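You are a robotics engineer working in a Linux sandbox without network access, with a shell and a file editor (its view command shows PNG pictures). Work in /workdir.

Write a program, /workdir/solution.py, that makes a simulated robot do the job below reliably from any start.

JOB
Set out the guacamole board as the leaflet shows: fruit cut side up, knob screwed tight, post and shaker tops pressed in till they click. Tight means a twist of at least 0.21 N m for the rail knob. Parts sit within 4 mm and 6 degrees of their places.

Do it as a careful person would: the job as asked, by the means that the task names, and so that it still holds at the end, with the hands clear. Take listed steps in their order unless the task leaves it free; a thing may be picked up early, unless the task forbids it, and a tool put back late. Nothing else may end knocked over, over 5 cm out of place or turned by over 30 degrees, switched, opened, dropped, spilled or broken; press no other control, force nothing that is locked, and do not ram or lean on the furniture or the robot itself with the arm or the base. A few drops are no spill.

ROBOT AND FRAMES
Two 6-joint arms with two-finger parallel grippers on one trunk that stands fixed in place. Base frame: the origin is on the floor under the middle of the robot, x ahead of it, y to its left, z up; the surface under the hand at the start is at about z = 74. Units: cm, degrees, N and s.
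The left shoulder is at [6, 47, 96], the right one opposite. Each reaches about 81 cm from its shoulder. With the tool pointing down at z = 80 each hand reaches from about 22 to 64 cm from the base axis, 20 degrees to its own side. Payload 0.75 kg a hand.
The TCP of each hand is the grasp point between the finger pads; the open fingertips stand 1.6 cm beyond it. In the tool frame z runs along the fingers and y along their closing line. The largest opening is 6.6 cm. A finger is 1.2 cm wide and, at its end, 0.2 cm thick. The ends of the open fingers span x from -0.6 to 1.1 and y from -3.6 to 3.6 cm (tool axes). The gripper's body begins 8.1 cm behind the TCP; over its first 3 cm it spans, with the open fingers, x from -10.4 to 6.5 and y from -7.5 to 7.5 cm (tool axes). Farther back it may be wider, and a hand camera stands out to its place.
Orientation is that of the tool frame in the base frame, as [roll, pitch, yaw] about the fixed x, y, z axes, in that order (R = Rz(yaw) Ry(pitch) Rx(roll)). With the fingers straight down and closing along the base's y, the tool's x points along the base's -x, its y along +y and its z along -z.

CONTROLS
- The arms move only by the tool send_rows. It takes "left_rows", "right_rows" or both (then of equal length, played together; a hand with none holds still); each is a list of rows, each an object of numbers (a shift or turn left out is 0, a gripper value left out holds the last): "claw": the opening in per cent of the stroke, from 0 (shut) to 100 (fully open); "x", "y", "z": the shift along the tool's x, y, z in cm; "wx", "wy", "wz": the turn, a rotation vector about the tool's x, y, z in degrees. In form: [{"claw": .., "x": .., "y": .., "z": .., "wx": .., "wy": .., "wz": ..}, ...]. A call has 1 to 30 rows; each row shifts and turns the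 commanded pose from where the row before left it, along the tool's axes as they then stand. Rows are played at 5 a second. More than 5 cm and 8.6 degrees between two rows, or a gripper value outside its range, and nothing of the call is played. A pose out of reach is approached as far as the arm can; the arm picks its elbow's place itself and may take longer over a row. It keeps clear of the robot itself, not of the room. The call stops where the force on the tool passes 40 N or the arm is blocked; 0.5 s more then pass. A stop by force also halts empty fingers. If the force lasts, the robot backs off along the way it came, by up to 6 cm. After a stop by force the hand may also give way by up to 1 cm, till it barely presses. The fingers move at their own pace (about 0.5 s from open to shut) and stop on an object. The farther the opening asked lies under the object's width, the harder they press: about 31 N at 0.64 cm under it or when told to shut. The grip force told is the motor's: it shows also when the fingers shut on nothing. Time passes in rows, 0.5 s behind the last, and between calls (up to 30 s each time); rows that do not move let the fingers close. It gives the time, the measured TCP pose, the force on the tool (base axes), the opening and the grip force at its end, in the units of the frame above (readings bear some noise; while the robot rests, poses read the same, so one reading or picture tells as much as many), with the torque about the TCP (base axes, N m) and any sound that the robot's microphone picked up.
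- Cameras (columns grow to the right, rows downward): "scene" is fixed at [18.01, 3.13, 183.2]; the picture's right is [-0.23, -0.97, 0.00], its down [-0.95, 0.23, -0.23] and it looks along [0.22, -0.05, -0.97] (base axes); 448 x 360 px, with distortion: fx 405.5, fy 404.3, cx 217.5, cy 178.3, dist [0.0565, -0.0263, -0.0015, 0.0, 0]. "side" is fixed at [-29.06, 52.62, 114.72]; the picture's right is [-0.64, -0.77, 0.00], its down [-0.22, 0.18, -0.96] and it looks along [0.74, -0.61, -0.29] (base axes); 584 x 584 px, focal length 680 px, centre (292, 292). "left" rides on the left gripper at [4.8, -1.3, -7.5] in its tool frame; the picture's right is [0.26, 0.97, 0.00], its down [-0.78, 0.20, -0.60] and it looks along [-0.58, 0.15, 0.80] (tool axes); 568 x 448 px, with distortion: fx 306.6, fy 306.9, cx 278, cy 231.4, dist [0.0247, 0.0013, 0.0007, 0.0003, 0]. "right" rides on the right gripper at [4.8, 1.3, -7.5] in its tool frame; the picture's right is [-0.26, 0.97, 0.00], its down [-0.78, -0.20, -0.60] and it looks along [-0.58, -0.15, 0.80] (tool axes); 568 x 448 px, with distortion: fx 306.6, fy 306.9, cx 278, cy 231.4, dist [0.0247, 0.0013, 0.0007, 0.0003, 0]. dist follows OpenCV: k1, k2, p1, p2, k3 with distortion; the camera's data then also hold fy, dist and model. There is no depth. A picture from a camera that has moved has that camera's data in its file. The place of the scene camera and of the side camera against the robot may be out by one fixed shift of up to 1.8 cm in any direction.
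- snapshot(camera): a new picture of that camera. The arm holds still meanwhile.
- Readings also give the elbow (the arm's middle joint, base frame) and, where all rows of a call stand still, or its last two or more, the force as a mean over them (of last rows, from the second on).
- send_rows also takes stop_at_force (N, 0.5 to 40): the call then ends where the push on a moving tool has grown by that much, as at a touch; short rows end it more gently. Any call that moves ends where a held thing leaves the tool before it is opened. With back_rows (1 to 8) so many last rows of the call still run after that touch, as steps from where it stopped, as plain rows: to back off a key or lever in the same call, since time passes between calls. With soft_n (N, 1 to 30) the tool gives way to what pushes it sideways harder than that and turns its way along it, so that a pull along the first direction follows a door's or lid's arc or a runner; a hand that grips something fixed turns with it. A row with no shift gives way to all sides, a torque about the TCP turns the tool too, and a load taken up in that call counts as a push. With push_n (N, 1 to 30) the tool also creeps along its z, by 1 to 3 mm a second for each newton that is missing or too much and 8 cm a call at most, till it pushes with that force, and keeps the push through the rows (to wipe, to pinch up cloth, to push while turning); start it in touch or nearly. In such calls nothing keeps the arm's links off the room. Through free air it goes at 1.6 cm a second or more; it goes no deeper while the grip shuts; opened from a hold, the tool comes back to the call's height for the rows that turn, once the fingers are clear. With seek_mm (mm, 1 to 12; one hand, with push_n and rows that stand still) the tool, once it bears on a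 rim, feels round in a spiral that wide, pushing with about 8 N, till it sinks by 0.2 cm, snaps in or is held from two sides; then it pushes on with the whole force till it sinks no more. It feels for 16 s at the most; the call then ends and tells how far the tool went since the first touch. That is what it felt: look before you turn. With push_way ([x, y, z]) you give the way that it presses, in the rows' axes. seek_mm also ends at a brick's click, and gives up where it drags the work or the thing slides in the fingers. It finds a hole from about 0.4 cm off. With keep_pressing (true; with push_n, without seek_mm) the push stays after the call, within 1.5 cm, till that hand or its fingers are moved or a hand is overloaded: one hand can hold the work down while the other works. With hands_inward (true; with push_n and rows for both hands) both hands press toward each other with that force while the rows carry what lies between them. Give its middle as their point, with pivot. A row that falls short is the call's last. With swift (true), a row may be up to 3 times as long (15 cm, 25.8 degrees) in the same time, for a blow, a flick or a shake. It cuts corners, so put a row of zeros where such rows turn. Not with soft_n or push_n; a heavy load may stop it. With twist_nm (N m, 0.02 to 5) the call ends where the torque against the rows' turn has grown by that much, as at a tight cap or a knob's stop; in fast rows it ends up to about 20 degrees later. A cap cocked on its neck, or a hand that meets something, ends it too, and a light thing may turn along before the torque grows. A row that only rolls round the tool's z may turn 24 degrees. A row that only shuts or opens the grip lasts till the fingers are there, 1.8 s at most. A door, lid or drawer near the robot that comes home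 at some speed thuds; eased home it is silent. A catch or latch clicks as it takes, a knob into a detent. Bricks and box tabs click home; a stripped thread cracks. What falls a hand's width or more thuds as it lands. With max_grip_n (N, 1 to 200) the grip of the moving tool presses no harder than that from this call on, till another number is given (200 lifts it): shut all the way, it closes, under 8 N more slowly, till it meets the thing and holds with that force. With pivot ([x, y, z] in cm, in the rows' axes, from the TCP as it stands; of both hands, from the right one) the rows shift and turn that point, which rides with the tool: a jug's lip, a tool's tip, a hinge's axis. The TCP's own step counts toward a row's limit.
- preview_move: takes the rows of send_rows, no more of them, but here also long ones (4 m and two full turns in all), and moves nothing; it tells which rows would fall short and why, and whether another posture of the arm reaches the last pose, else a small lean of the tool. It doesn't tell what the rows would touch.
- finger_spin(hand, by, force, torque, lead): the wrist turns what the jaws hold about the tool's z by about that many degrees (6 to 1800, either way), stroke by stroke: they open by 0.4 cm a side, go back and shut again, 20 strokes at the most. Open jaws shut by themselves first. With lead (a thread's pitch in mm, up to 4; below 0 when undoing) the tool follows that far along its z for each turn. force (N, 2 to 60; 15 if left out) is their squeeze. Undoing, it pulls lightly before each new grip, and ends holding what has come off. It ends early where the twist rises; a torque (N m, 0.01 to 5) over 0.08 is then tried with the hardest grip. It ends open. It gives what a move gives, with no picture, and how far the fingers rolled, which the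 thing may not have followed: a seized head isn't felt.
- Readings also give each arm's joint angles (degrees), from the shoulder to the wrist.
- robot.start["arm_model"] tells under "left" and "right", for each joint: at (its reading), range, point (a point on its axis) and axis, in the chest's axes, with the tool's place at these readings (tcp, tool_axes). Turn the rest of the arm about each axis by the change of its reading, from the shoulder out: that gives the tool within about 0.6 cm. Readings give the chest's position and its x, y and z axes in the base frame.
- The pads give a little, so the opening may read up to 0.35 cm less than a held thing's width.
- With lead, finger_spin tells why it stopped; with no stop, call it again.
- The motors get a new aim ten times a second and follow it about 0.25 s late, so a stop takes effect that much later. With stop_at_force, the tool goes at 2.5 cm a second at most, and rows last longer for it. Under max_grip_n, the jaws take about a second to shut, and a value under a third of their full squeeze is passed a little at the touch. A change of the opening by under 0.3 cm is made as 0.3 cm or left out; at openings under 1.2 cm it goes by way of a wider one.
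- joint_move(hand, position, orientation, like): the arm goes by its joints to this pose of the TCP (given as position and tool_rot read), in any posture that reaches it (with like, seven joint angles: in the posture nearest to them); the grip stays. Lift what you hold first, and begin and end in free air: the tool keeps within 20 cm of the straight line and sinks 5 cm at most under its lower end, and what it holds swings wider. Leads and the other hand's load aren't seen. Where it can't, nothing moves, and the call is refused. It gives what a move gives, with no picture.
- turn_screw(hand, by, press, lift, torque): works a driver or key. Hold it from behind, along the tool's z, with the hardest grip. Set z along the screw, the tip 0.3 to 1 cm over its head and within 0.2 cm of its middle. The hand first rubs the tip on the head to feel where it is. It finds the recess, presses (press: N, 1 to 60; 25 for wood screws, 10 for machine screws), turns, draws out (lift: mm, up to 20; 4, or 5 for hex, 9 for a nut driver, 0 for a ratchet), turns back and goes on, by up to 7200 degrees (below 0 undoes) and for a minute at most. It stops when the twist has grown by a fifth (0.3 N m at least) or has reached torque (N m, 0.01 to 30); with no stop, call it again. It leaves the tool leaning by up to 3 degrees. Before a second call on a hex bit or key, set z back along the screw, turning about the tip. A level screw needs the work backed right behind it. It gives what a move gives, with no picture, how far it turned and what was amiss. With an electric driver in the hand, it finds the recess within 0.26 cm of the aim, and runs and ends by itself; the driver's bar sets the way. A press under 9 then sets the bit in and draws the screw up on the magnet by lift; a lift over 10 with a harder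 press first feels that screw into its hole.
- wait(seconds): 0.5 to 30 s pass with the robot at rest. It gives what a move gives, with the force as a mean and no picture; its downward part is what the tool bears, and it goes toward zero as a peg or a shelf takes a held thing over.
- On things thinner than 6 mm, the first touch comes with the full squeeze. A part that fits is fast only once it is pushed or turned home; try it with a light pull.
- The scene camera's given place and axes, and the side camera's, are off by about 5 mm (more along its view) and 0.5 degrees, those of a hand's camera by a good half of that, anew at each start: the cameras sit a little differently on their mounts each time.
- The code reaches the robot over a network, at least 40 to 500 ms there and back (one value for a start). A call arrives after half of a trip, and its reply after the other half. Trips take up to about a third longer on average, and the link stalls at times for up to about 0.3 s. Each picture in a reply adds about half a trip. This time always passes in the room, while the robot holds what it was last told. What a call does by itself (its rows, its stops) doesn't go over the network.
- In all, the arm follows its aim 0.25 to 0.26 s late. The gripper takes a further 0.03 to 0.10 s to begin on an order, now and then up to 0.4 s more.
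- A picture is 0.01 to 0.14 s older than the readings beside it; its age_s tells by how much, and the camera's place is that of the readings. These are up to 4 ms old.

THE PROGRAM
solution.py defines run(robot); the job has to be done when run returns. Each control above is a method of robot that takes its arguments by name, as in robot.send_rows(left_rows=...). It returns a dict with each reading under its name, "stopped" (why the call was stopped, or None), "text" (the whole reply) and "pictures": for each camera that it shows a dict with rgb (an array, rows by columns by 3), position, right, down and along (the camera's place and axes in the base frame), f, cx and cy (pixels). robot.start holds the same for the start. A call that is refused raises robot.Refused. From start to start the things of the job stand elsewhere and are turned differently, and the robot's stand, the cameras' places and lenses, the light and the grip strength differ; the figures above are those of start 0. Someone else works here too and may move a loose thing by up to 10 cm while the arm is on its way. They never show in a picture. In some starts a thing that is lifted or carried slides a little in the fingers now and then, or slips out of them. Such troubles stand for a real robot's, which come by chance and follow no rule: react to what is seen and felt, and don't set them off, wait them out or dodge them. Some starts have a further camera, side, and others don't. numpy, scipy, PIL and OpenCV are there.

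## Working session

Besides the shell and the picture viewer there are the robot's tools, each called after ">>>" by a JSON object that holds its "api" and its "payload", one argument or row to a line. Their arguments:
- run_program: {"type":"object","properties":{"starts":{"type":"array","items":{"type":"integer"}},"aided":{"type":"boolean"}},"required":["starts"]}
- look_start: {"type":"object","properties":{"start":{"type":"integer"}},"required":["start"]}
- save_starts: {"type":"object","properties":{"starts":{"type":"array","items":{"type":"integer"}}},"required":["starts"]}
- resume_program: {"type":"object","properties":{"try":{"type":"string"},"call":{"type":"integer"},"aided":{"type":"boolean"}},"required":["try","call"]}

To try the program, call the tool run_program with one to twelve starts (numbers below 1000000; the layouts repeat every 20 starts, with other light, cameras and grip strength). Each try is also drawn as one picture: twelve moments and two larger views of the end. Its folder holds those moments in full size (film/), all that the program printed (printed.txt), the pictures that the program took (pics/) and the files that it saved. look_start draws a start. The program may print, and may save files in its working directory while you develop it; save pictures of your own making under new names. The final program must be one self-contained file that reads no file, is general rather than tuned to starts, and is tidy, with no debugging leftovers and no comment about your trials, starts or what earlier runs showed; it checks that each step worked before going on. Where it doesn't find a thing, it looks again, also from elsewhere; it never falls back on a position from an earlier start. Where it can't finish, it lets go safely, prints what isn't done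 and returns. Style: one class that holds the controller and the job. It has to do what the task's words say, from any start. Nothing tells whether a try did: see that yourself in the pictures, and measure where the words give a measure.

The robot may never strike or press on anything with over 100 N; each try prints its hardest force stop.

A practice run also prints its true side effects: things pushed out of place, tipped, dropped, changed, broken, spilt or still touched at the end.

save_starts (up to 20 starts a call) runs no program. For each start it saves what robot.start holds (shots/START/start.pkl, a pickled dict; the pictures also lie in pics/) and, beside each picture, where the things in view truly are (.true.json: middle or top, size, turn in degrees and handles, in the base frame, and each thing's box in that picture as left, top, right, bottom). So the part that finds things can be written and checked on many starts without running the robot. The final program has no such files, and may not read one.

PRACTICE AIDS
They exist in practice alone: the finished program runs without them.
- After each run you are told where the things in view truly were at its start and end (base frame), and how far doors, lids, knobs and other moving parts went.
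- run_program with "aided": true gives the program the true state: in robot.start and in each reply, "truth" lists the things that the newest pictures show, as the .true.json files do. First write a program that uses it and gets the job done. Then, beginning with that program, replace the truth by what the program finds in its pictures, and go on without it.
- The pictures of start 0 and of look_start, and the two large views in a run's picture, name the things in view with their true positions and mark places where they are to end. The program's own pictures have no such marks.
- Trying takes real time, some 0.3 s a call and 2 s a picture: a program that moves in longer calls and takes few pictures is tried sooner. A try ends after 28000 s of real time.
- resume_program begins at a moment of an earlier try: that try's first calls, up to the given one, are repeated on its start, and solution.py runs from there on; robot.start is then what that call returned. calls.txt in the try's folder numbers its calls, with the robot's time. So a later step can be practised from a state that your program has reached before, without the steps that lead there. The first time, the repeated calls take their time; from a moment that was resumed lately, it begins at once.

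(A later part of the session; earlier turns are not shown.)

```bash
cd /workdir && cat src/d_ctl.py
```

```text
# ---------------------------------------------------------------- the controller and the job

STIFFNESS = np.array([4.1, 4.1, 4.2, 1.5, 2., .6])     # N m for each degree that a joint is held back
SAG = np.array([0, .165, .15, .1, .1, 0])              # degrees for each N m of weight
STICK = np.array([.27, .15, .2, .12, .15, .3])         # degrees that a joint trails by friction,
STICK_BY_LOAD = np.array([0, .09, .08, 0, 0, 0])       # and as much more for each N m of weight
LOWEST_ANGLES, HIGHEST_ANGLES = (-120, -130, 20, -150, 10, -168), (120, -10, 150, 150, 115, 168)
# Some points of the hand that must stay over the table, and ahead of the robot's body or above it.
KNUCKLES, BODY_FRONT, BODY_TOP = np.array([(5, 0, -16.8), (0, 8, -10), (0, -8, -10), (-8, 0, -10)]), 16.3, 95.
# Expected errors of an arm's readings: joint zeros, joint give, shift of the base, twist of the hand.
ARM_SLACK = np.r_[1., 1., 1.5, 3.5, 3., 3., [.08] * 4, [.5] * 3, [.05] * 3, [.25] * 3]
FIRST_DOUBT = np.diag(np.r_[2., 2., 1., ARM_SLACK, ARM_SLACK]**2)
# Where each hand looks from at first: its place in the board's frame (y to its own side), yaw and lean.
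VIEWPOINTS = ((-18, 10, 16, -25, 0), (-10, 18, 14, -65, 10), (-24, 27, 18, 0, 0), (-20, 39, 18, -10, 0),
              (-6, 38, 18, -25, 5), (-4, 27, 17, 10, 15), (-4, 16, 16, 15, 20))
CELL, MAP_CORNER = .2, np.array([0., -70.])
MARGINS, MARGIN_COSTS = (.2, .6, 1., 1.8), np.array([30., 3., 1., .4])
LEG_COST, NEVER = 5., 1e3
SNUG, TIGHT = .13, .3                                   # N m against the knob's turn
PLAIN = .27                                             # a surface with weaker edges than this counts as plain
PATIENCE = 2400                                         # seconds after which nothing new is begun


class Job:
    """Holds what is known of the arms and the parts, and works through the leaflet's steps."""

    def __init__(self, robot):
        self.robot = robot
        self.reading, self.stopped = robot.start, None
        self.things = [Record(name=name, shape=shape, paint=paint, pose=None, lost_at=None, place=None, done=False,
                              clicked=False, bad_grips=[], bad_sightings=[]) for name, shape, paint in THINGS]
        self.steps = []
        for name, base, at, entries in STEPS:
            thing = next(thing for thing in self.things if thing.name == name and thing.place is None)
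            thing.place, thing.entries = level(at), entries
            thing.base = next((other for other in self.steps if other.name == base), None)
            self.steps.append(thing)
        self.post, self.rail, self.knob = self.steps[:3]
        self.catch = self.post                              # the part whose catch would be heard just now
        self.scene_pose = self.scene_colours = self.rail_home = None
        self.errors = np.zeros(3 + 2 * len(ARM_SLACK))      # the board's x, y and yaw, then both arms' errors
        self.doubt = FIRST_DOUBT.copy()
        self.left, self.right = self.arms = [
            Record(side=side, sign=sign, share=slice(3 + k * len(ARM_SLACK), 3 + (k + 1) * len(ARM_SLACK)),
                   told_mount=inv(self.read_pose(side)) @ make_view(robot.start['pictures'][side], side).told,
                   mount=CAMERA_MOUNT[side], command=None, heading=np.zeros(6), trail=np.zeros((2, 6)),
                   held=None, grip=None, pinch=0., origin=None, picked_at=None,
                   trim=np.zeros(6), trim_at=np.zeros(3), read=self.read_pose(side))
            for k, (side, sign) in enumerate((('left', 1), ('right', -1)))]

    # ------------------------------------------------------------ where the hands truly are

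    def read_pose(self, side):
        turn = Rotation.from_euler('xyz', self.reading[side + '_tool_rot'], degrees=True).as_matrix()
        return pose_of(self.reading[side + '_position'], turn)

    def width(self, arm):
        return self.reading[arm.side + '_width']

    def board(self, errors=None):
        x, y, yaw = (self.errors if errors is None else errors)[:3]
        return level((x, y, TABLE + THICKNESS), yaw)

    @staticmethod
    def weight(arm, joints):
        return weight_torques(arm.side, joints, arm.held.shape.mass if arm.held else 0.)

    def modelled(self, arm, read, errors):
        """The tool's true pose that a reading stands for, given the arms' errors."""
        own, joints = errors[arm.share], joints_of(arm.side, read)
        joints = joints + own[:6] + np.r_[0, own[6:10], 0] * self.weight(arm, joints)
        return shifted(chain(arm.side, joints)[0], own[10:13]) @ twist(own[13:])

    @staticmethod
    def trim(arm, pose):
        """What the last picture showed beyond the model; it fades with the distance from there."""
        return twist(arm.trim * np.exp(-(norm(pose[:3, 3] - arm.trim_at) / 8)**2), pose[:3, 3])

    def tool(self, arm):
        pose = self.modelled(arm, arm.read, self.errors)
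        return self.trim(arm, pose) @ pose

    def joints_for(self, arm, pose):
        """The joint readings at which the tool truly has this pose."""
        own = self.errors[arm.share]
        joints = joints_of(arm.side, shifted(inv(self.trim(arm, pose)) @ pose @ inv(twist(own[13:])), -own[10:13]))
        joints = joints - own[:6]
        return joints - np.r_[0, own[6:10], 0] * self.weight(arm, joints)

    def leeway(self, arm, poses):
        """Degrees left to the nearest joint limit or stretched joint; below zero a pose is ruled out."""
        joints = joints_of(arm.side, poses) - self.errors[arm.share][:6]
        x, y, z = np.moveaxis(poses[..., :3, :3] @ KNUCKLES.T + poses[..., :3, 3:], -2, 0)
        room = np.minimum(np.maximum(x - BODY_FRONT, z - BODY_TOP), TABLE_SIDE - abs(y - self.errors[1]))
        return np.minimum(np.minimum(joints - LOWEST_ANGLES, HIGHEST_ANGLES - joints).min(-1), 4 * room.min(-1))

    def shift_board(self, errors):
        """Takes new errors, and moves what stands on the board along with it."""
        for thing in self.known():
            if self.ground(thing.pose[:3, 3]) == TABLE + THICKNESS:
                thing.pose = self.board(errors) @ inv(self.board()) @ thing.pose
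        self.errors = errors

    def learn_errors(self, arm, tool, firmness):
        """A Kalman update of the board's place and the arms' errors from a tool pose seen against the board."""
        seen, errors = inv(self.board()) @ tool, self.errors
        noise = 4 * inv(firmness + 1e-4 * np.eye(6)) + np.diag([.04] * 3 + [.1] * 3)**2

        def miss(guess):
            return difference(self.board(guess) @ seen, self.modelled(arm, arm.read, guess))

        for _ in range(2):
            now, slopes = miss(errors), np.zeros((6, len(errors)))
            for k in np.r_[:3, arm.share]:
                slopes[:, k] = (now - miss(errors + .01 * np.eye(len(errors))[k])) / .01
            gain = self.doubt @ slopes.T @ inv(slopes @ self.doubt @ slopes.T + noise)
            errors = self.errors + gain @ (now + slopes @ (errors - self.errors))
        self.shift_board(errors)
        self.doubt = self.doubt - gain @ slopes @ self.doubt
        arm.trim = np.diag([.04] * 3 + [.1] * 3)**2 @ inv(noise) @ miss(errors)
        arm.trim_at = tool[:3, 3]

    # ------------------------------------------------------------ moving

    def ask(self, control, **arguments):
        """Calls one of the robot's controls, and heeds a catch that is heard to take or to let go."""
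        try:
            reply = getattr(self.robot, control)(**arguments)
        except self.robot.Refused as refusal:
            raise InterruptedError(f'the robot refused a call: {refusal}') from refusal
        for sound in re.findall('snap|pop', str(reply.get('heard'))):
            self.catch.clicked = sound == 'snap'
        return reply

    def call(self, control, **arguments):
        self.reading = self.ask(control, **arguments)
        for arm in self.arms:
            arm.read = self.read_pose(arm.side)
            if arm.held:
                arm.held.pose = self.tool(arm) @ arm.grip
        return self.reading

    def check_hold(self, arm):
        if arm.held and self.width(arm) < min(.5 * arm.pinch, 1):
            thing, arm.held = arm.held, None
            self.lose(thing)
            raise InterruptedError(f'the {thing.name} slipped out of the fingers')

    def lead(self, arm, joints, heading):
        """How far each joint's command must lie from its aim, against weight and, when heading on, friction."""
        weight = self.weight(arm, joints)
        learnt = arm.trail[0] * (1 - heading) / 2 + arm.trail[1] * (1 + heading) / 2
        return heading * (STICK + STICK_BY_LOAD * abs(weight)) - SAG * weight + learnt

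    def go_by_joints(self, arm, joints, posture):
        """Sets a known command for these joint readings, in the posture nearest to that of some reply."""
        arm.heading = np.zeros(6)
        command = chain(arm.side, joints + self.lead(arm, joints, arm.heading))[0]
        self.call('joint_move', hand=arm.side, position=command[:3, 3].tolist(),
                  orientation=Rotation.from_matrix(command[:3, :3]).as_euler('xyz', degrees=True).tolist(),
                  like=list(posture[arm.side + '_joint angles']))
        arm.command = command

    def rest(self, arm):
        """Lets the arm stay where it is without pushing."""
        self.go_by_joints(arm, joints_of(arm.side, arm.read), self.reading)

    def send(self, arm, commands, widths=None, **options):
        """Plays commanded poses (and openings) as rows. False if the robot stopped them."""
        rows = []
        for k, command in enumerate(commands):
            change = difference(command, arm.command)
            count = int(max(norm(change[:3]) / 4.9, norm(change[3:]) / 8.4)) + 1
            for _ in range(count):
                step = inv(arm.command) @ twist(change / count, arm.command[:3, 3]) @ arm.command
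                values = np.round(np.r_[step[:3, 3], rotvec(step)], 2)
                rows.append(dict(zip(('x', 'y', 'z', 'wx', 'wy', 'wz'), values.tolist())))
                if widths is not None:
                    rows[-1]['claw'] = float(np.clip(100 * widths[min(k, len(widths) - 1)] / STROKE, 0, 100))
                arm.command = arm.command @ pose_of(values[:3], values[3:])
        for first in range(0, len(rows), 30):
            reply = self.call('send_rows', **{arm.side + '_rows': rows[first:first + 30]}, **options)
            self.stopped = reply['stopped'] or 'out of reach' in reply['text']
            if self.stopped:
                note('STOPPED', self.reading['stopped'])  #DBG
                self.rest(arm)
            self.check_hold(arm)
            if self.stopped:
                return False
        return True

    def follow(self, arm, path, width=None, **options):
        """Takes the tool through true poses, one a row, with each joint led through its friction."""
        start = joints_of(arm.side, arm.read)
        aims = np.array([start] + [self.joints_for(arm, pose) for pose in path])
        beyond = joints_of(arm.side, arm.command) - start - self.lead(arm, start, arm.heading)
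        commands, turned_at, farthest = [], start, start
        for aim in aims[1:]:
            turning = (abs(aim - farthest) > .05) & ((aim - farthest) * arm.heading <= 0)
            turned_at = np.where(turning, farthest, turned_at)
            arm.heading = np.where(turning, np.sign(aim - farthest), arm.heading)
            farthest = np.where((aim - farthest) * arm.heading > 0, aim, farthest)
            beyond = np.where(turning, 0, np.clip(beyond, -.5, .5))
            lead = self.lead(arm, aim, arm.heading) + beyond * np.exp(-abs(aim - start).max() / 10)
            commands.append(chain(arm.side, aim + lead)[0])
        if not self.send(arm, commands, None if width is None else [width], **options):
            return False
        miss = aims[-1] - joints_of(arm.side, arm.read)
        trace_move(arm, aims[-1], aims[-1] - turned_at, lead + miss, self.weight(arm, aims[-1]), miss, aims[-1] - aims[-2])  #DBG
        if abs(miss).max() < 1.5:
            for joint in np.flatnonzero(abs(aims[-1] - turned_at) > 1):
                arm.trail[int(arm.heading[joint] > 0), joint] += .25 * np.clip(miss[joint], -.4, .4)
        return True

    @staticmethod
    def line(start, *goals, pace=3.5):
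        """Poses along straight lines through the goals, about pace cm apart and closer at both ends."""
        stops = [start, *goals]
        changes = [difference(goal, pose) for pose, goal in zip(stops, goals)]
        marks = np.cumsum([0] + [max(norm(c[:3]) / pace, norm(c[3:]) / min(7.5, 4 * pace), 1e-6) for c in changes])
        count = int(np.ceil(marks[-1] + min(1.4, marks[-1])))
        speeds = np.minimum(1, np.minimum((np.arange(count) + 1) / 2, (np.arange(count)[::-1] + .8) / 2.5))
        path = []
        for mark in np.cumsum(speeds) / speeds.sum() * marks[-1]:
            leg = min(np.searchsorted(marks, mark) - 1, len(changes) - 1)
            share = (mark - marks[leg]) / (marks[leg + 1] - marks[leg])
            path.append(twist(share * changes[leg], stops[leg][:3, 3]) @ stops[leg])
        return path

    def move(self, arm, *goals, pace=3.5, **options):
        return self.follow(arm, self.line(self.tool(arm), *goals, pace=pace), **options)

    def steer(self, arm, point, shift):
        """The tool pose that has a point of the tool shifted while the wrist's joints stay as they are."""
        joints, place = joints_of(arm.side, arm.read), carry(self.tool(arm), point)
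        _, axes, places = chain(arm.side, joints)
        joints[:3] += np.linalg.solve(np.radians(np.cross(axes[:3], place - places[:3])).T, shift)
        pose = self.modelled(arm, chain(arm.side, joints)[0], self.errors)
        return self.trim(arm, pose) @ pose

    def settle(self, arm, point, target, within):
        """Nudges waist and elbow till the shoulder alone would lower a point of the tool onto the target."""
        extra = np.zeros(6)
        for _ in range(6):
            joints = joints_of(arm.side, arm.read)
            _, axes, places = chain(arm.side, joints)
            place = carry(self.tool(arm), point)
            slopes = np.radians(np.cross(axes[:3], place - places[:3]))
            step = np.linalg.solve(slopes.T, target - place)
            miss = step * norm(np.cross(slopes, unit(slopes[1])), axis=1)
            note('   settle', miss[::2], place[2] - target[2])  #DBG
            if norm(miss) < within:
                return
            step = np.r_[step.clip(-2, 2) * (abs(miss) > .6 * within), 0, 0, 0]
            aim, arm.heading = joints + step, np.zeros(6)
            extra *= extra * step > 0
            nudged, eased = aim + self.lead(arm, aim, np.sign(step)) + extra, aim + self.lead(arm, aim, arm.heading)
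            self.send(arm, [chain(arm.side, command)[0] for command in ((nudged + eased) / 2, nudged, nudged, eased)])
            extra += .6 * (aim - joints_of(arm.side, arm.read))

    def lower(self, arm, point, height):
        """Lowers a point of the tool to a height by the shoulder alone, since the other joints then stay put."""
        joints, place = joints_of(arm.side, arm.read), carry(self.tool(arm), point)
        turn = np.degrees(max(place[2] - height, 0) / norm((place - SHOULDER[arm.side])[:2]))
        arm.heading = np.eye(6)[1]
        first = joints + self.lead(arm, joints, arm.heading)
        self.send(arm, [chain(arm.side, first + angle * arm.heading)[0]
                        for angle in np.linspace(0, turn, 3 + int(turn / .6))])

    def press(self, arm, force):
        """Presses straight down for a moment, each joint's command lying as far ahead as its share asks."""
        joints = joints_of(arm.side, arm.read)
        push = joint_torques(arm.side, joints, -force * UP) / STIFFNESS
        joints = joints + self.lead(arm, joints, np.zeros(6))
        if self.send(arm, [chain(arm.side, joints + share * push)[0] for share in (.2, .4, .6, .8, .9, 1, 1)]):
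            note('   pressed', force, self.reading[arm.side + '_contact_force'], joints_of(arm.side, arm.read) - joints + self.lead(arm, joints, np.zeros(6)))  #DBG
            self.rest(arm)

    # ------------------------------------------------------------ looking

    def find_mount(self, arm, view):
        """Finds where the hand's camera sits, from the open fingers' edges in its picture."""
        points, ways = finger_edges(self.width(arm))
        view.pose = CAMERA_MOUNT[arm.side]
        shifts = grid(span(.7, .06), span(.7, .06), span(1.2, .12)) @ view.pose[:3, :3].T
        best = shifts[sweep(view, cv2.GaussianBlur(view.field, (0, 0), 1.5), points, ways, shifts).argmax()]
        found = fit(lambda pose, _: (carry(pose, points), ways), pose_of(best), [(view, view.free)],
                    [.3] * 3 + [.2] * 3, view.pose[:3, 3])
        note('mount', arm.side, found.quality, found.pose[:3, 3])  #DBG
        if found.quality > .7:
            arm.mount = inv(found.pose) @ view.pose
        return found.quality > .7

    def mask_for(self, view, paint=None):
        """The pixels that show no known part, or none of about that paint."""
        mask = view.free.copy()
        for thing in self.known():
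            if thing.shape not in (TRAY, LEAFLET) and likeness(np.array(thing.paint or (9, 9, 9)), paint) > .2:
                blot(mask, view, carry(thing.pose, thing.shape.corners), 3 if view.near else 1)
        return mask

    def fit_board(self, view, centre, starts, slack, windows):
        """Fits the board to a picture, by those of its lines that are neither hidden nor seen edge-on."""
        def edges_of(pose, eye):
            points, ways = outline(BOARD, pose, eye)
            at = pixels(view, points)
            shown = sample(mask, at, cv2.INTER_NEAREST) == sample(view.free, at, cv2.INTER_NEAREST)
            shown &= unit(eye - points)[:, 2] > .2
            return points[shown], ways[shown]

        mask = self.mask_for(view)
        return max((fit(edges_of, start, [(view, view.free)], slack, centre, windows) for start in starts),
                   key=lambda found: found.support)

    def board_guesses(self, view, poses, shifts, blur):
        """The few best matches of the board among some poses, each tried at many shifts."""
        field = cv2.GaussianBlur(view.field * self.mask_for(view)[..., None], (0, 0), blur)
        ranked = []
        for pose in poses:
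            points, ways = outline(BOARD, pose, view.pose[:3, 3])
            scores = sweep(view, field, points[::3], ways[::3], shifts)
            ranked.append((scores.max(), shifted(pose, shifts[scores.argmax()])))
        return [pose for _, pose in sorted(ranked, key=lambda entry: -entry[0])[:4]]

    def find_board(self, view):
        """Finds the board anywhere on the table in a picture from a fixed camera."""
        poses = [level((50, 0, TABLE + THICKNESS), yaw) for yaw in span(40, 2)]
        guesses = self.board_guesses(view, poses, grid(span(20, .4), span(30, .4), [0]), 1)
        found = self.fit_board(view, guesses[0][:3, 3], guesses, [1, 1, 1.5, .3, .3, 2], (3, 3, 2, 2))
        note('board', found.quality, found.seen, found.pose[:3, 3], yaw_of(found.pose))  #DBG
        return found.pose if found.quality > .35 else None

    def find_grip(self, arm, view):
        """Measures how the held thing lies in the fingers."""
        def edges_of(grip, eye):
            points, ways = self.edges(thing, tool @ grip, carry(tool, eye))
            return carry(inv(tool), points), ways @ tool[:3, :3]

        def fitted(grip):
            found = fit(edges_of, grip, [(view, view.free)], [.2, .06, .2, 2, 6, 2], centre, (12, 9, 6, 4, 3, 2, 2))
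            moved = found.pose @ inv(arm.grip)
            found.merit = found.quality - norm(np.r_[(carry(moved, centre) - centre) * (.06, .2, .06),
                                                     rotvec(moved) * (.006, .002, .006)])
            return found

        thing, tool, centre, view.pose = arm.held, self.tool(arm), FINGERTIP - .5 * UP, arm.mount
        best = fitted(arm.grip)
        for x, z, turn in sorted(grid(span(.5, .5), span(.5, .5), span(24, 12)), key=lambda g: norm(g / (1, 1, 20)))[1:]:
            if best.merit < .68:
                best = max(best, fitted(twist(np.r_[x, 0, z, 0, turn, 0], centre) @ arm.grip), key=lambda f: f.merit)
        note('   grip', best.quality, best.seen, difference(best.pose, arm.grip))  #DBG
        grip = fitted(best.pose).pose if best.merit > .33 else arm.grip
        view.pose = tool @ arm.mount
        thing.pose = self.turned_right(thing, view, tool @ grip, tool @ arm.grip)
        arm.grip = inv(tool) @ thing.pose

    def hand_view(self, arm, picture):
        """A hand camera's picture with its true pose, checked against the board wherever that shows."""
        view = make_view(picture, arm.side)
        arm.read, arm.trim = view.told @ inv(arm.told_mount), np.zeros(6)
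        view.pose = arm.mount
        for finger in finger_cuts(self.width(arm)):
            for cut in range(len(finger) - 1):
                blot(view.free, view, finger[cut:cut + 2].reshape(-1, 3), 4)
        tool = self.tool(arm)
        if arm.held:
            self.find_grip(arm, view)
        view.pose, view.anchored, centre = tool @ arm.mount, False, tool[:3, 3]
        unsure = np.diag(self.doubt)[arm.share][3:6].sum() > 2
        slack = [1.] * 3 + [3.] * 3 if unsure else [.15] * 3 + [.4] * 3
        found = self.fit_board(view, centre, [self.board()], slack, (8, 5, 3, 2, 2))
        if found.seen > .2 and (unsure or found.quality < .55):
            turns = grid(*[span(6, 3) if unsure else span(1.5, 1.5)] * 3)
            poses = [twist(np.r_[0, 0, 0, turn], centre) @ self.board() for turn in turns]
            shifts = grid(span(3.5, .25), span(3.5, .25), [0]) if unsure else grid(*[span(1.5, .15)] * 2, span(.4, .4))
            other = self.fit_board(view, centre, self.board_guesses(view, poses, shifts, 2.5), [1.] * 3 + [3.] * 3,
                                   (12, 9, 7, 5, 4, 3, 2, 2))
            if other.quality > .55 and other.support > 1.1 * found.support:
                found = other
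        shown = self.board() @ inv(found.pose) @ tool
        news = difference(shown, tool)
        credible = unsure or (abs(news[2]) < 1 and norm(news[3:5]) < 2.5) or found.support > 300
        if credible and found.quality > .55 and found.support > (100 if unsure else 40 if found.quality < .75 else 15):
            view.anchored = True
            note('   innov', news)  #DBG
            if norm(news[:2]) > .45:                        # the board may have slid
                self.doubt[:3, :3] += np.diag([.3, .3, .5])**2
            self.learn_errors(arm, shown, found.firmness)
            view.pose = self.tool(arm) @ arm.mount
            if arm.held:
                arm.held.pose = self.tool(arm) @ arm.grip
        view.arm, view.read, view.board = arm, arm.read, self.board()
        note('  view', arm.side, view.anchored, 'q', found.quality, 'seen', found.seen, 'sup', found.support, unsure)  #DBG
        trace_view(self, view, picture, arm)  #DBG
        return view

    def picture(self, camera):
        return self.ask('snapshot', camera=camera)['pictures'][camera]

    def look(self, arm):
        return self.hand_view(arm, self.picture(arm.side))
```

```bash
cd /workdir && cat src/e_see.py
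```

```text
    # ------------------------------------------------------------ finding the parts

    def known(self, *but):
        return [thing for thing in self.things if thing.pose is not None and thing not in but]

    @staticmethod
    def lose(thing):
        thing.lost_at, thing.pose = thing.pose[:3, 3], None

    def bodies(self, *but):
        """Shape and pose of all that stands on the table."""
        return [(BOARD, self.board())] + [(thing.shape, thing.pose) for thing in self.known(*but)]

    def ground(self, place):
        """The height of the board, tray or table under a place."""
        for shape, pose in self.bodies():
            if shape in (BOARD, TRAY) and (abs(carry(inv(pose), place)[:2]) < shape.corners[:, :2].max(0)).all():
                return TABLE + (THICKNESS if shape is BOARD else TRAY_FLOOR)
        return TABLE

    def unhidden(self, thing, points, eye):
        """Which points of a thing no other thing hides from the eye."""
        shown = np.ones(len(points), bool)
        if len(points):
            beams = points[:, None] + unit(eye - points)[:, None] * np.geomspace(.15, 16, 22)[:, None]
            for shape, pose in self.bodies(thing):
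                local = carry(inv(pose), beams)
                inside = ((local > shape.corners.min(0)) & (local < shape.corners.max(0))).all(2)
                if shape is not TRAY and inside.any():
                    inside[inside] = distance(shape, local[inside]) < 0
                    shown &= ~inside.any(1)
        return shown

    def edges(self, thing, pose, eye):
        points, ways = outline(thing.shape, pose, eye)
        shown = self.unhidden(thing, points, eye)
        return points[shown], ways[shown]

    def measure(self, thing, views, pose, slack, windows=(6, 4, 3, 2, 2)):
        """Fits a thing's model to pictures from a rough pose; its merit tells how well edges and colour agree."""
        found = fit(lambda now, eye: self.edges(thing, now, eye), pose, [(view, view.free) for view in views],
                    slack, middle_of(thing.shape, pose), windows)
        core, likes = carry(found.pose, thing.shape.core), [.5]
        for view in views:
            at = pixels(view, core[self.unhidden(thing, core, view.pose[:3, 3])])
            at = at[sample(view.free, at, cv2.INTER_NEAREST) > 0]
            likes.extend(likeness(sample(view.colour, at), thing.paint))
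        found.like = np.mean(likes)  #DBG
        found.merit = found.quality * min(1, np.mean(likes) / .4) * found.support / (found.support + 4 + len(views))
        return found

    def candidates(self, thing, views, tiles, poses, count=3):
        """The best matches of a thing, standing in one of the poses, round some places on the table."""
        shape, ranked = thing.shape, []
        shifts = grid(*[span(3, .3) if thing.paint else span(6, .4)] * 2, [0])
        masks = [self.mask_for(view, thing.paint) for view in views]
        likes = [likeness(view.colour, thing.paint) * mask for view, mask in zip(views, masks)]
        fields = [cv2.GaussianBlur(view.field * view.free[..., None], (0, 0), 2 if view.near else .7) for view in views]
        groups = [list(group) for _, group in groupby(poses, lambda pose: round(pose[2, 3], 1))]
        for tile, group in product(tiles, groups):
            tile = np.r_[tile[:2], TABLE if shape in (TRAY, LEAFLET) else self.ground(tile)]
            core, sights, colour, weight, shown = carry(group[0], shape.core) + tile, [], 0, .2, 1
            for view, mask, like, field in zip(views, masks, likes, fields):
                if rays(view, tile)[2] > 4 and (not view.near or norm(view.pose[:3, 3] - tile) < 50):
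                    share = swept(view, mask, core, shifts).mean(1)
                    if share.any():
                        sights.append((view, field))
                        colour, weight = colour + swept(view, like, core, shifts).mean(1), weight + share
                        shown = shown + swept(view, view.free, core, shifts).mean(1)
            colour = np.minimum(1, colour / weight / .5) * self.vacant(thing, core.mean(0) + shifts)
            for pose in group if colour.max() > .45 else ():
                pose, score = shifted(pose, tile), 0
                for view, field in sights:
                    points, ways = outline(shape, pose, view.pose[:3, 3])
                    some = slice(None, None, 1 + len(points) // 70)
                    score = score + sweep(view, field, points[some], ways[some], shifts)
                score = score / shown * colour
                ranked.append((score.max(), shifted(pose, shifts[score.argmax()])))
        best = []
        for _, pose in sorted(ranked, key=lambda entry: -entry[0]):
            gaps = np.reshape([difference(pose, other) for other in best], (-1, 6))
            if (norm(gaps / (1, 1, 1, 25, 25, 25), axis=1) > 1).all() and (norm(gaps[:, :3], axis=1) < 9).sum() < 5:
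                best.append(pose)
            if len(best) == count:
                break
        return best

    def vacant(self, thing, places):
        """Where a thing's core may be: on the table, before the leaflet, and clear of things of its kind or size."""
        ahead, aside, _ = (places - self.board()[:3, 3]).T
        free = (ahead > 1 - TABLE_FRONT) & (abs(aside) < TABLE_SIDE - 6)
        for sighting in thing.bad_sightings[-3:]:
            free &= norm(places[:, :2] - sighting[:2], axis=1) > 1.2
        for other in self.known(thing):
            if other.shape is LEAFLET and thing.paint:      # its pictures show the parts, too
                behind, aside, _ = carry(inv(other.pose), places).T
                free &= (behind < .8 + distance(thing.shape, thing.shape.core.mean(0))) | (abs(aside) > LEAFLET.radius)
            if other.shape is thing.shape or (thing.paint and other.paint and other.shape is not MORTAR):
                apart = norm(places[:, :2] - middle_of(other.shape, other.pose)[:2], axis=1)
                free &= apart > .5 * (thing.shape.radius + other.shape.radius)
        return free

    def search(self, thing, views, around=None, reach=15):
        """Looks for a thing in pictures, all over the table or around a place. True if it is found."""
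        step = 5.4 if thing.paint else 11
        if around is None:
            tiles = grid(span(28, step), span(55, step), [0]) + self.board()[:3, 3]
        else:
            tiles = grid(span(reach, step), span(reach, step), [0]) + around
        found = []
        for fallen in (False, True):
            for pose in self.candidates(thing, views, tiles, stances(thing.shape, fallen), 50 if fallen else 3):
                close = [view for view in views if not view.near or norm(view.pose[:3, 3] - pose[:3, 3]) < 50]
                tilt = .3 if thing.paint is None else 8 if fallen else 3
                found.append(self.measure(thing, close, pose, [.4, .4, .25, tilt, tilt, 8]))
                found[-1].merit -= .05 * fallen
            found.sort(key=lambda entry: -entry.merit)
            if found and found[0].merit > .5 and thing.lost_at is None:
                break
        self.last = found  #DBG
        note('search', thing.name, [(round(float(f.merit), 2), round(float(f.like), 2)) for f in found[:3]], found and found[0].pose[:3, 3])  #DBG
        if not found or found[0].merit < .42:
            return False
        thing.pose = levelled(found[0].pose)
        return True

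    def feet_scores(self, mortar, view, pose, turns):
        """How well the mortar's feet match a picture, for each of some turns about its axis."""
        field, scores = cv2.GaussianBlur(view.field * view.free[..., None], (0, 0), 1.2), []
        for turn in turns:
            points, ways = self.edges(mortar, pose @ level((0, 0, 0), turn), view.pose[:3, 3])
            low = carry(inv(pose), points)[:, 2] < 1.15
            scores.append((sweep(view, field, points[low], ways[low], np.zeros((1, 3)))[0] - .1) * low.sum())
        return np.array(scores)

    def turned_right(self, thing, view, pose, before):
        """A newly fitted pose. The mortar's bowl tells nothing of its turn, which is taken from its feet or kept."""
        if thing.shape is not MORTAR:
            return pose
        pose, turns = pose @ level((0, 0, 0), -yaw_of(inv(before) @ pose)), span(15, 1)
        scores = np.convolve(self.feet_scores(thing, view, pose, turns), (.25, .5, .25), 'same') - .03 * abs(turns)
        note('   feet', turns[scores.argmax()], scores.max())  #DBG
        return pose @ level((0, 0, 0), turns[scores.argmax()] * (scores.max() > 1.2))

    def refind(self, thing, views):
        """Measures a thing anew in close pictures, upright unless it clearly leans. True if it is still about there."""
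        if not views:
            return False
        shifts, scores = grid(span(1.5, .15), span(1.5, .15), span(.4, .4)), 0
        for view in views:
            points, ways = self.edges(thing, thing.pose, view.pose[:3, 3])
            field = cv2.GaussianBlur(view.field * view.free[..., None], (0, 0), 3)
            scores = scores + sweep(view, field, points, ways, shifts)
        shifts, found = [np.zeros(3), shifts[np.argmax(scores)]], []
        if thing is self.rail and not self.sits(thing):     # its holes look alike
            shifts += [shifts[1] + along * thing.pose[:3, 1] for along in (-9.4, -6.2, 6.2, 9.4)]
        for shift, (pose, tilt) in product(shifts, ((levelled(thing.pose), .3), (thing.pose, 5))):
            one = self.measure(thing, views, shifted(pose, shift), [.4, .4, .15, tilt, tilt, 4], (12, 9, 6, 4, 3, 2, 2))
            if tilt < 1:
                one.pose = levelled(one.pose)
            one.merit = (one.quality * one.support / (one.support + 4) - .01 * tilt
                         - min(.08, norm((one.pose - thing.pose)[:3, 3] * (.03, .03, .1))))
            found.append(one)
        best = max(found, key=lambda entry: entry.merit)
        note('  refind', thing.name, np.array([f.merit for f in found]), difference(best.pose, thing.pose), 'like', best.like)  #DBG
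        if best.merit > .36:
            thing.pose = self.turned_right(thing, views[-1], best.pose, thing.pose)
            trace_things(self, views[-1])  #DBG
        return best.merit > .36

    def hole_shift(self, cup, view):
        """How far a cup's hole lies off its mark (along the board's axes), since the rail has some play."""
        home = shifted(self.board() @ self.rail.place, (0 if self.post.clicked else .15) * UP)
        found = max((self.measure(self.rail, [view], home @ level((0, 0, 0), yaw), [.1, .1, .1, .5, .5, 2])
                     for yaw in span(4, 2)), key=lambda entry: entry.quality)
        if found.quality > .5:
            self.rail.pose = found.pose
        off = inv(home) @ self.rail.pose
        note('   hole', found.quality, found.support, off[:3, 3], wrap(yaw_of(off), 180), view.anchored); note_truth(self, self.rail); trace_things(self, view)  #DBG
        return np.array([off[0, 3] - np.radians(wrap(yaw_of(off), RAIL.period)) * cup.place[1, 3], off[1, 3], 0])

    def park(self, arm):
        """Takes a hand out of the way; by its joints if that fails or has left the wrist turned over."""
        goal = tool_pose((12, 22 * arm.sign, 98), -50 * arm.sign)
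        if norm(difference(goal, self.tool(arm))[:3]) > 5:
            try:
                self.travel(arm, goal, STROKE)
            except InterruptedError:
                self.move(arm, shifted(self.tool(arm), max(96 - self.tool(arm)[2, 3], 1) * UP))
                self.go_by_joints(arm, self.joints_for(arm, goal), self.robot.start)
            if self.reading[arm.side + '_joint angles'][5] < 0:
                note('FLIPPED')  #DBG
                self.go_by_joints(arm, self.joints_for(arm, goal), self.robot.start)

    def view_at(self, arm, pose):
        """A list with the picture from a pose of the hand; it is empty if the hand can't get there."""
        with suppress(InterruptedError):
            self.travel(arm, pose, STROKE)
            return [self.look(arm)]
        return []

    def look_round(self, thing, place, elevation, away, count):
        """Pictures of a place from about that elevation, from sides where a hand has room and the sight is free."""
        arm = min(self.arms, key=lambda arm: norm(place - SHOULDER[arm.side]))
        tools = np.array([tool_pose((0, 0, 0), yaw, 53 - elevation + extra)
                          for yaw in range(0, 360, 10) for extra in (-8, 0, 8, 16, 24, 32)])
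        tools[:, :3, 3] = place - tools[:, :3, :3] @ carry(arm.mount, away * unit(np.array([0, -.15, 1])))
        eyes = (tools @ arm.mount)[:, :3, 3]
        sides, leeway = unit(eyes - place), self.leeway(arm, tools)
        room = -self.intrusion(self.relief(), tools, hand_points(STROKE))[:, -1]
        costs = (np.exp(-leeway.clip(0) / 5) + 4 * abs(np.arcsin(sides[:, 2]) - np.radians(elevation))
                 + abs(joints_of(arm.side, tools) - joints_of(arm.side, self.tool(arm))).max(1) / 150
                 + NEVER * ((leeway < 1) | (room < 1.3)))
        around = place + np.c_[circle(2, count=6), [.3] * 6]
        for k in np.flatnonzero(costs < NEVER):
            costs[k] -= 3 * self.unhidden(thing, around, eyes[k]).mean()
        views = []
        self.park(self.arms[arm is self.left])
        for _ in range(count + 2):
            best = costs.argmin()
            if len(views) == count or costs[best] > NEVER / 2:
                break
            views += self.view_at(arm, tools[best])
            costs += 3 * np.exp(-(norm(sides - sides[best], axis=1) / .6)**2)
        return views

    def find_feet(self, mortar):
        """Finds how the mortar is turned; its feet only show from low down."""
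        turns, scores = np.arange(-60, 60, 2), 0
        for view in self.look_round(mortar, carry(mortar.pose, UP), 20, 21, 2):
            if self.refind(mortar, [view]):
                unturned = mortar.pose @ level((0, 0, 0), -yaw_of(mortar.pose))
                scores = scores + self.feet_scores(mortar, view, unturned, turns)
                mortar.pose = unturned @ level((0, 0, 0), turns[scores.argmax()])
                note('feet', turns[scores.argmax()], scores[::3].round())  #DBG
                trace_things(self, view)  #DBG
        if np.isscalar(scores):
            self.lose(mortar)

    def find_mouth(self, jar):
        """Finds which end of a fallen cup or pot is open: it shows more edges than the plain bottom does."""
        middle, disc = middle_of(jar.shape, jar.pose), [circle(jar.shape.radius * k / 8) for k in range(2, 7)]
        busy = {0: [PLAIN], jar.shape.height: [PLAIN]}
        for view, end in product(self.look_round(jar, middle, 35, 19, 4), busy):
            points, eye = carry(jar.pose, np.pad(np.vstack(disc), ((0, 0), (0, 1))) + end * UP), view.pose[:3, 3]
            if unit(points.mean(0) - middle) @ unit(eye - points.mean(0)) > .4:
                at = pixels(view, points[self.unhidden(jar, points, eye)])
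                busy[end].extend(norm(sample(view.field, at[sample(view.free, at, cv2.INTER_NEAREST) > 0]), axis=1))
        note('MOUTH', [(len(b), round(float(np.mean(b)), 2)) for b in busy.values()])  #DBG
        if np.mean(busy[0]) > np.mean(busy[jar.shape.height]):
            jar.pose = jar.pose @ pose_of(jar.shape.height * UP, (0, 180, 0))

    def scene_view(self):
        """A picture from the fixed camera, with the hands out of its way."""
        for arm in self.arms:
            self.park(arm)
        picture = self.picture('scene')
        view = make_view(picture, 'scene')
        if self.scene_pose is not None:
            view.pose = self.scene_pose
        trace_view(self, view, picture, None)  #DBG
        return view

    def glance(self):
        """Sees from above whether the board or a waiting part has been moved, and finds it anew if so."""
        view = self.scene_view()
        found = self.fit_board(view, self.board()[:3, 3], [self.board()], [.5, .5, .01, .01, .01, 2], (3, 3, 2, 2))
        note('glance board', found.quality, found.change)  #DBG
        board = found.pose if found.quality > .35 else self.find_board(view)
        if board is not None and norm(difference(board, self.board())[[0, 1, 5]] / (.8, .8, 2.5)) > 1:
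            self.shift_board(np.r_[board[:2, 3], yaw_of(board), self.errors[3:]])
            self.doubt[:3, :3] += np.diag([.5, .5, 1.])**2
        changes, self.scene_colours = norm(view.colour - self.scene_colours, axis=2), view.colour
        note('glance', [(t.name, round(float(x), 2)) for t in self.known() if not t.done and t.place is not None and (x := sample(changes, pixels(view, carry(t.pose, t.shape.points))).mean()) > .06])  #DBG
        for thing in self.steps:
            if thing.pose is not None and not thing.done:
                if sample(changes, pixels(view, carry(thing.pose, thing.shape.points))).mean() > .13:
                    self.inspect(thing)
                    if thing.pose is None:
                        self.hunt(thing)

    def tour(self, arm, viewpoints, shift=(0, 0, 0), turn=0):
        """One hand's pictures from some of its viewpoints, shifted and turned."""
        self.park(self.arms[arm is self.left])
        views = []
        for *place, yaw, lean in viewpoints:
            place = carry(self.board(), np.add(place, shift) * (1, arm.sign, 1))
            poses = [tool_pose(place, (yaw + turn) * arm.sign, lean + extra) for extra in range(0, 40, 5)]
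            for pose in [pose for pose in poses if self.leeway(arm, pose) > 5][:1]:
                views += self.view_at(arm, pose)
        return views

    def overview(self, shift=(0, 0, 0), turn=0):
        """Pictures of the whole table from both hands."""
        views = self.tour(self.right, VIEWPOINTS, shift, turn) + self.tour(self.left, VIEWPOINTS, shift, turn)
        for view in views:
            if view.anchored:
                view.pose = self.board() @ inv(view.board) @ view.pose
            else:
                view.pose = self.modelled(view.arm, view.read, self.errors) @ view.arm.mount
        return views

    def hunt(self, thing):
        """Looks again for a thing, from ever more sides: round its last place, then all over. True if it is found."""
        if thing.lost_at is not None:
            place = np.r_[thing.lost_at[:2], self.ground(thing.lost_at) + 2]
            if self.search(thing, self.look_round(thing, place, 55, 30, 3) + [self.scene_view()], place, 16):
                return True
        for shift, turn in (((5, 0, -2), 25), ((2, 6, 0), -25)):
            if self.search(thing, self.overview(shift, turn) + [self.scene_view()]):
                return True
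            thing.bad_sightings.clear()
        return False

    def survey(self):
        """Finds the board, gauges both arms against it, and finds the parts."""
        first = {camera: make_view(picture, camera) for camera, picture in self.robot.start['pictures'].items()}
        for arm in self.arms:
            self.rest(arm)
            self.park(arm)
            if not self.find_mount(arm, first.pop(arm.side)):
                self.find_mount(arm, make_view(self.picture(arm.side), arm.side))
        scene = self.scene_view()
        board = next((pose for pose in map(self.find_board, (scene, *first.values())) if pose is not None), None)
        if board is None:
            raise InterruptedError('no camera shows the board')
        self.errors[:3] = *board[:2, 3], yaw_of(board)
        views = self.overview() + [scene]
        self.scene_pose = scene.pose = self.board() @ inv(board) @ scene.pose
        for thing in self.things:
            self.search(thing, views)
        scene.entry.update(pose=scene.pose, board=self.board()); trace_things(self, scene)  #DBG
        self.scene_colours, self.rail_home = scene.colour, self.rail.pose
```

```bash
cd /workdir && cat src/f_plan.py src/g_hand.py
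```

```text
    # ------------------------------------------------------------ planning a carry

    def relief(self, *but):
        """A map of how high things reach, with one layer for each margin around them."""
        heights, patches = np.full((700, 500), TABLE, np.float32), []
        for shape, pose in self.bodies(*but):
            for rings in (carry(pose, p.rings) for p in shape.pieces):
                for low, high in zip(rings, rings[1:]):
                    cuts = np.linspace(low, high, 2 + int(norm(high[0] - low[0]) / 1.5))
                    patches += [(pair[:, 2].max(), shape, pair) for pair in map(np.vstack, zip(cuts, cuts[1:]))]
        for top, shape, points in sorted(patches, key=lambda patch: patch[0]):
            hull = cv2.convexHull(np.int32(np.round((points[:, :2] - MAP_CORNER) / CELL)))
            cv2.fillConvexPoly(heights, hull, TABLE + TRAY_FLOOR if shape is TRAY else top)
            if shape is TRAY:
                cv2.polylines(heights, [hull], True, top, 3)
        discs = [cv2.getStructuringElement(cv2.MORPH_ELLIPSE, (2 * round(m / CELL) - 1,) * 2) for m in MARGINS]
        return np.dstack([cv2.dilate(heights, disc) for disc in discs])

    @staticmethod
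    def intrusion(relief, poses, points):
        """How deep some points, carried by each of many poses, reach into each layer of the relief."""
        placed = np.float32(points @ poses[:, :3, :3].swapaxes(1, 2) + poses[:, None, :3, 3])
        return (sample(relief, (placed[..., :2] - np.float32(MAP_CORNER)) / CELL) - placed[..., 2:]).max(1)

    @staticmethod
    def opening(width):
        return np.clip(width + 1.4, 3.8, STROKE)

    def grasp_costs(self, arm, thing, pose, relief):
        """How awkward each hold of a part is, from each of the sides that look alike."""
        grasps, widths, costs = grasps_of(thing.shape)
        tools = pose @ grasps
        lifted = tools + 7 * np.outer((0, 0, 1, 0), (0, 0, 0, 1))
        leeway = np.minimum(self.leeway(arm, tools), self.leeway(arm, lifted) + 4)
        costs = costs + (1.3 + 5 * thing.shape.mass) * np.exp(-leeway.clip(0) / 7)
        costs += 3 * (1 + tools[..., 2, 2]) + joints_of(arm.side, tools)[..., 3::2]**2 @ (8e-5, 3e-5)
        for tool in thing.bad_grips:
            costs += 6 * np.exp(-np.square((tools - tool) / (.5, .5, .5, 3)).sum((-2, -1)))
        costs[(leeway < 1) | (abs(tools[..., 2, 1]) > .35) | (tools[..., 2, 2] > -.3)] = NEVER
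        for width in set(widths.ravel()):
            some = (widths == width) & (costs < NEVER)
            if some.any():
                depths = self.intrusion(relief, tools[some], hand_points(self.opening(width)))
                costs[some] += np.clip(2 * depths, 0, 1) @ MARGIN_COSTS + NEVER * (depths[:, 0] > .8)
        return costs

    def stopovers(self, thing, relief):
        """Poses in which a thing may be set down for a new grip: on the board's flat parts, and where the rail lay."""
        spots = [carry(self.board(), (x, y, 0)) for x, y in FLAT_SPOTS if thing.shape.radius < 3]
        spots += [carry(self.rail_home, (0, y, 0)) for y in span(10, 5) if self.rail_home is not None]
        poses = []
        for spot in spots:
            spot[2] = self.ground(spot)
            options = stances(thing.shape)[::2 if thing.shape.period > 90 else 1]
            if tilt_of(thing.pose) > 45:
                options += tipped(thing.shape, 90, 40)
            options = np.array([shifted(pose, spot) for pose in options])
            poses += list(options[self.intrusion(relief, options, thing.shape.corners)[:, 2] < .2])
        return poses

    def plan(self, thing):
        """The first leg of the best way to bring a thing to its place, with as many new grips as that takes."""
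        relief, poses, costs = self.relief(thing), [thing.pose, self.board() @ thing.place], []
        for more in ([], self.stopovers(thing, relief)):
            poses += more
            costs += [[self.grasp_costs(arm, thing, pose, relief) for arm in self.arms]
                      for pose in poses[len(costs):]]
            best = np.min(costs, -1)                     # pose, arm, hold
            best[1] *= 1.5
            legs = best[:, None] + best[None] + LEG_COST
            steps = legs.min((2, 3))
            onward = np.where(np.arange(len(poses)) == 1, 0, NEVER)
            for _ in range(4):
                onward = np.minimum(onward, (steps + onward).min(1))
            if onward[0] < 2 * LEG_COST:
                break
        note('plan', thing.name, onward[0], len(poses))  #DBG
        if onward[0] >= NEVER:
            return None
        to = (steps[0] + onward)[1:].argmin() + 1
        side, hold = np.unravel_index(legs[0, to].argmin(), best.shape[1:])
        grasps, widths, _ = grasps_of(thing.shape)
        grasp, last = (grasps[hold, costs[k][side][hold].argmin()] for k in (0, to))
        return Record(arm=self.arms[side], grasp=grasp, width=widths[hold, 0], final=to == 1,
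                      costs=(best[0, side, hold], best[to, side, hold]),  #DBG
                      target=inv(self.board()) @ poses[to] @ last @ inv(grasp))

    # ------------------------------------------------------------ picking and placing

    def swing(self, arm, start, goal, pace):
        """Poses from start to goal along which the joints turn evenly, while a held thing stays as level as it can."""
        first, last = joints_of(arm.side, start), joints_of(arm.side, goal)
        rough = [chain(arm.side, joints)[0] for joints in np.linspace(first, last, 5)]
        turns = np.r_[(last - first) / 1.5, [4 * norm(difference(*pair)[3:]) for pair in zip(rough, rough[1:])]]
        count = int(max(norm(goal[:3, 3] - start[:3, 3]) / pace, abs(turns).max() / 8)) + 2
        speeds = np.minimum(1, np.minimum(np.arange(count) + 1, np.arange(count)[::-1] + 1) / 2)
        shares, paths = (np.cumsum(speeds) / speeds.sum())[:, None], []
        for righting, timing in product((1, .5, 0) if arm.held else (0,), (1, 2.5, .4)):
            path = []
            for share, joints in zip(shares, first + (last - first) * shares**np.r_[1, 1, 1, [timing] * 3]):
                pose = chain(arm.side, joints)[0]
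                up = pose[:3, :3] @ unit((1 - share) * start[2, :3] + share * goal[2, :3])
                turn = righting * np.degrees(np.arccos(min(up[2], 1))) * unit(np.cross(up, UP))
                path.append(twist(np.r_[0, 0, 0, turn], carry(pose, -HAND * UP)) @ pose)
            paths.append(np.array(path))
            if self.leeway(arm, paths[-1]).min() > min(2, self.leeway(arm, start), self.leeway(arm, goal)) - 3:
                break
        return paths[-1]

    def travel(self, arm, goal, width=None):
        """Takes the hand up, over all that stands in the way, and down to the goal."""
        start, points, pace = self.tool(arm), hand_points(self.width(arm) if width is None else STROKE), 4.5
        if arm.held:
            points, pace = np.vstack([points, carry(arm.grip, arm.held.shape.points)]), 3
        path = self.swing(arm, start, goal, pace)
        poses = np.array([start] + self.line(start, *path, pace=1.5))
        clear = (poses[:, 2, 3] + self.intrusion(self.relief(arm.held), poses, points)[:, -1]).max() + 1.3
        clear += 4 * arm.held.shape.mass if arm.held else 0
        path[:, 2, 3] = np.maximum(np.linspace(start[2, 3], goal[2, 3], len(path)), clear)
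        rise = self.line(start, shifted(start, (clear - start[2, 3]) * UP), pace=pace) if clear > start[2, 3] else []
        fall = self.line(path[-1], goal, pace=pace) if clear > goal[2, 3] else []
        note(' travel', arm.side, goal[:3, 3], 'clear', clear, 'rows', len(rise), len(path), len(fall), 'leeway', self.leeway(arm, path).min())  #DBG
        if arm.held: note('   tilt on the way', max(tilt_of(p @ arm.grip) for p in path))  #DBG
        if not self.follow(arm, rise + list(path) + fall, width):
            raise InterruptedError('the arm was stopped on its way')

    def jaws(self, arm, width, **options):
        self.send(arm, [arm.command], [width], **options)

    def pick(self, thing, leg):
        """Grips a thing as planned, checking its place on the way down."""
        arm, planned = leg.arm, thing.pose
        self.park(self.arms[arm is self.left])
        self.travel(arm, shifted(planned @ leg.grasp, 4.5 * UP), self.opening(leg.width))
        for above in (True, False):
            if not self.refind(thing, [self.look(arm)]):
                raise InterruptedError(f'the {thing.name} is not seen where it was')
            if norm(difference(thing.pose, planned) / (1, 1, 1, 15, 15, 15)) > 1.2:
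                raise InterruptedError(f'the {thing.name} stands otherwise than planned')
            goal = thing.pose @ leg.grasp
            note('  pick miss', difference(goal, self.tool(arm)))  #DBG
            if above:
                if abs(difference(shifted(goal, 4.5 * UP), self.tool(arm))[:3] @ goal[:3, 1]) > .2:
                    self.move(arm, shifted(goal, 3.3 * UP), pace=2)
                self.move(arm, shifted(goal, 3 * UP), goal, pace=2)
            elif norm(difference(goal, self.tool(arm))[:3]) > .15:
                self.move(arm, self.steer(arm, FINGERTIP, carry(goal, FINGERTIP) - carry(self.tool(arm), FINGERTIP)))
        self.jaws(arm, 0, max_grip_n=HOLDS[thing.shape][0])
        note('  closed', self.width(arm), self.reading[arm.side + '_grip_force'], difference(goal, self.tool(arm)))  #DBG
        if not -.8 < self.width(arm) - leg.width < .6:
            self.jaws(arm, self.opening(leg.width))
            raise InterruptedError(f'the fingers missed the {thing.name}')
        arm.held, arm.grip, arm.pinch = thing, inv(self.tool(arm)) @ thing.pose, leg.width
        arm.grip[1, 3] -= (arm.grip @ leg.grasp)[1, 3]
        arm.origin, arm.picked_at = thing.pose, self.tool(arm)

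    def rise(self, arm, height, pace=2):
        self.move(arm, shifted(self.tool(arm), height * UP), pace=pace)

    def let_go(self, arm):
        arm.held = None
        self.jaws(arm, self.opening(arm.pinch) - .3)
        self.rise(arm, 4.5)

    def check_room(self, arm, pose):
        """Gives up if the hand, as it now holds its thing, has no room to bring that into a pose."""
        tool = pose @ inv(arm.grip)
        depth = self.intrusion(self.relief(arm.held), tool[None], hand_points(self.width(arm)))[0, 0]
        if depth > 1.2 or self.leeway(arm, tool) < -12:
            note('   no room', depth, self.leeway(arm, tool))  #DBG
            raise InterruptedError(f'the {arm.held.name} has turned too far in the fingers')

    def line_up(self, arm, target, entry, within=.08, in_rail=False):
        """Brings the held thing over a target (in the board's frame), looking till it is there."""
        thing = arm.held
        above = shifted(self.board() @ target, (max(entry, .6) + 1.3) * UP) @ inv(arm.grip)
        if norm(difference(above, self.tool(arm))[:2]) > 2:
            self.check_room(arm, self.board() @ target)
            self.travel(arm, above)
        for _ in range(4):
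            view = self.look(arm)
            goal = self.board() @ shifted(target, self.hole_shift(thing, view) if in_rail else 0)
            miss = difference(shifted(goal, (entry + 1) * UP), thing.pose)
            miss[5] *= thing.shape.period > 0
            note('  line up', miss)  #DBG
            size = max(abs(miss[:3] / (.5, .5, .7)).max(), norm(miss[3:]) / 2)
            if size > 3:
                self.check_room(arm, goal)
            if size > 1 and not self.move(arm, twist(miss, thing.pose[:3, 3]) @ self.tool(arm), pace=1):
                raise InterruptedError('the arm was stopped over the place')
            if size < 1.45:
                break
        self.settle(arm, arm.grip[:3, 3], goal[:3, 3] + .9 * entry * UP, within)

    @staticmethod
    def can_press(arm):
        """Whether the held thing bears a push, and is gripped near enough to its middle to pass one on."""
        return arm.held.shape not in (CUP, LIME, AVOCADO) and norm(inv(arm.grip)[:2, 3]) < 6.5

    def feel_in(self, arm):
        down = -self.tool(arm)[2, :3]
        self.call('send_rows', **{arm.side + '_rows': [{'x': 0}] * 2}, push_n=9, seek_mm=4, push_way=down.tolist())
        self.rest(arm)
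        self.check_hold(arm)
        self.doubt[:3, :3] += np.diag([.05, .05, .1])**2

    def press_home(self, arm):
        """Presses down ever harder till the catch is heard to take."""
        for force in (24, 30, 34):
            if not self.catch.clicked:
                self.press(arm, force)

    def seat(self, arm, target, aside):
        """One try, aimed a little aside, at getting the held thing into its place; if it fails, that is lifted off."""
        thing = arm.held
        ahead = [entry for entry in thing.entries[:-1] if not self.sits(thing, .5, entry - .3, 15)]
        for entry in ahead + thing.entries[-1:]:
            self.line_up(arm, shifted(target, aside), entry)
            foot, floor = arm.grip[:3, 3], (self.board() @ target)[2, 3]
            self.lower(arm, foot, floor + max(entry - .7, -.25))
            note('  entered', difference(inv(self.board()) @ thing.pose, target))  #DBG
            stuck = thing.pose[2, 3] > floor + max(entry - .35, .25)
            if stuck:
                break
        if stuck and self.can_press(arm):
            if entry == thing.entries[-1]:
                self.feel_in(arm)
        elif thing.pose[2, 3] < floor + max(entry - .25, .6):
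            self.lower(arm, foot, floor - .25)
        note('  down', difference(inv(self.board()) @ thing.pose, target))  #DBG
        self.look(arm)
        note('  seen', difference(inv(self.board()) @ thing.pose, target)); note_truth(self, thing)  #DBG
        limits = max(.5, entry), np.clip(.6 * entry, .35, .55), 11 if thing is self.rail else 8
        if thing.clicked or self.sits(thing, *limits):
            return True
        self.rise(arm, floor + entry + 1 - thing.pose[2, 3], 1)
        return False

    def seat_cup(self, arm, target, aside):
        """The same for a cup, which goes down in stages since the rail tips under it, and draws the rail straight."""
        cup, rim = arm.held, arm.held.entries[0]
        for height, lag in ((rim - .7, .4), (rim - 1.9, .65), (.25, rim)):
            if self.sits(cup, 1.3, height + .4, 15):
                continue
            goal = (self.board() @ target)[:3, 3] + height * UP
            if height > rim - 1:
                self.line_up(arm, shifted(target, aside), rim, in_rail=True)
                self.lower(arm, arm.grip[:3, 3], goal[2])
            else:
                self.move(arm, shifted(self.tool(arm), goal - cup.pose[:3, 3]), pace=1)
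            note('  stage', height, difference(inv(self.board()) @ cup.pose, target))  #DBG
            if cup.pose[2, 3] > goal[2] + lag:
                self.look(arm); note_truth(self, cup); note_truth(self, self.rail)  #DBG
                self.rise(arm, goal[2] - height + rim + 1.2 - cup.pose[2, 3], 1)
                return False
        for limit in (.15, .22, .3):
            off = self.hole_shift(cup, self.look(arm))[0]
            note('  square', off, difference(inv(self.board()) @ cup.pose, target)); note_truth(self, cup)  #DBG
            if abs(off) < limit:
                break
            self.move(arm, self.steer(arm, arm.grip[:3, 3], -np.clip(off, -.4, .4) * self.board()[:3, 0]))
        self.lower(arm, arm.grip[:3, 3], (self.board() @ target)[2, 3] - .2)
        return True

    def set_down(self, arm, target):
        self.line_up(arm, target, .4, .15)
        self.lower(arm, arm.grip[:3, 3], (self.board() @ target)[2, 3] - .25)
        self.let_go(arm)
```

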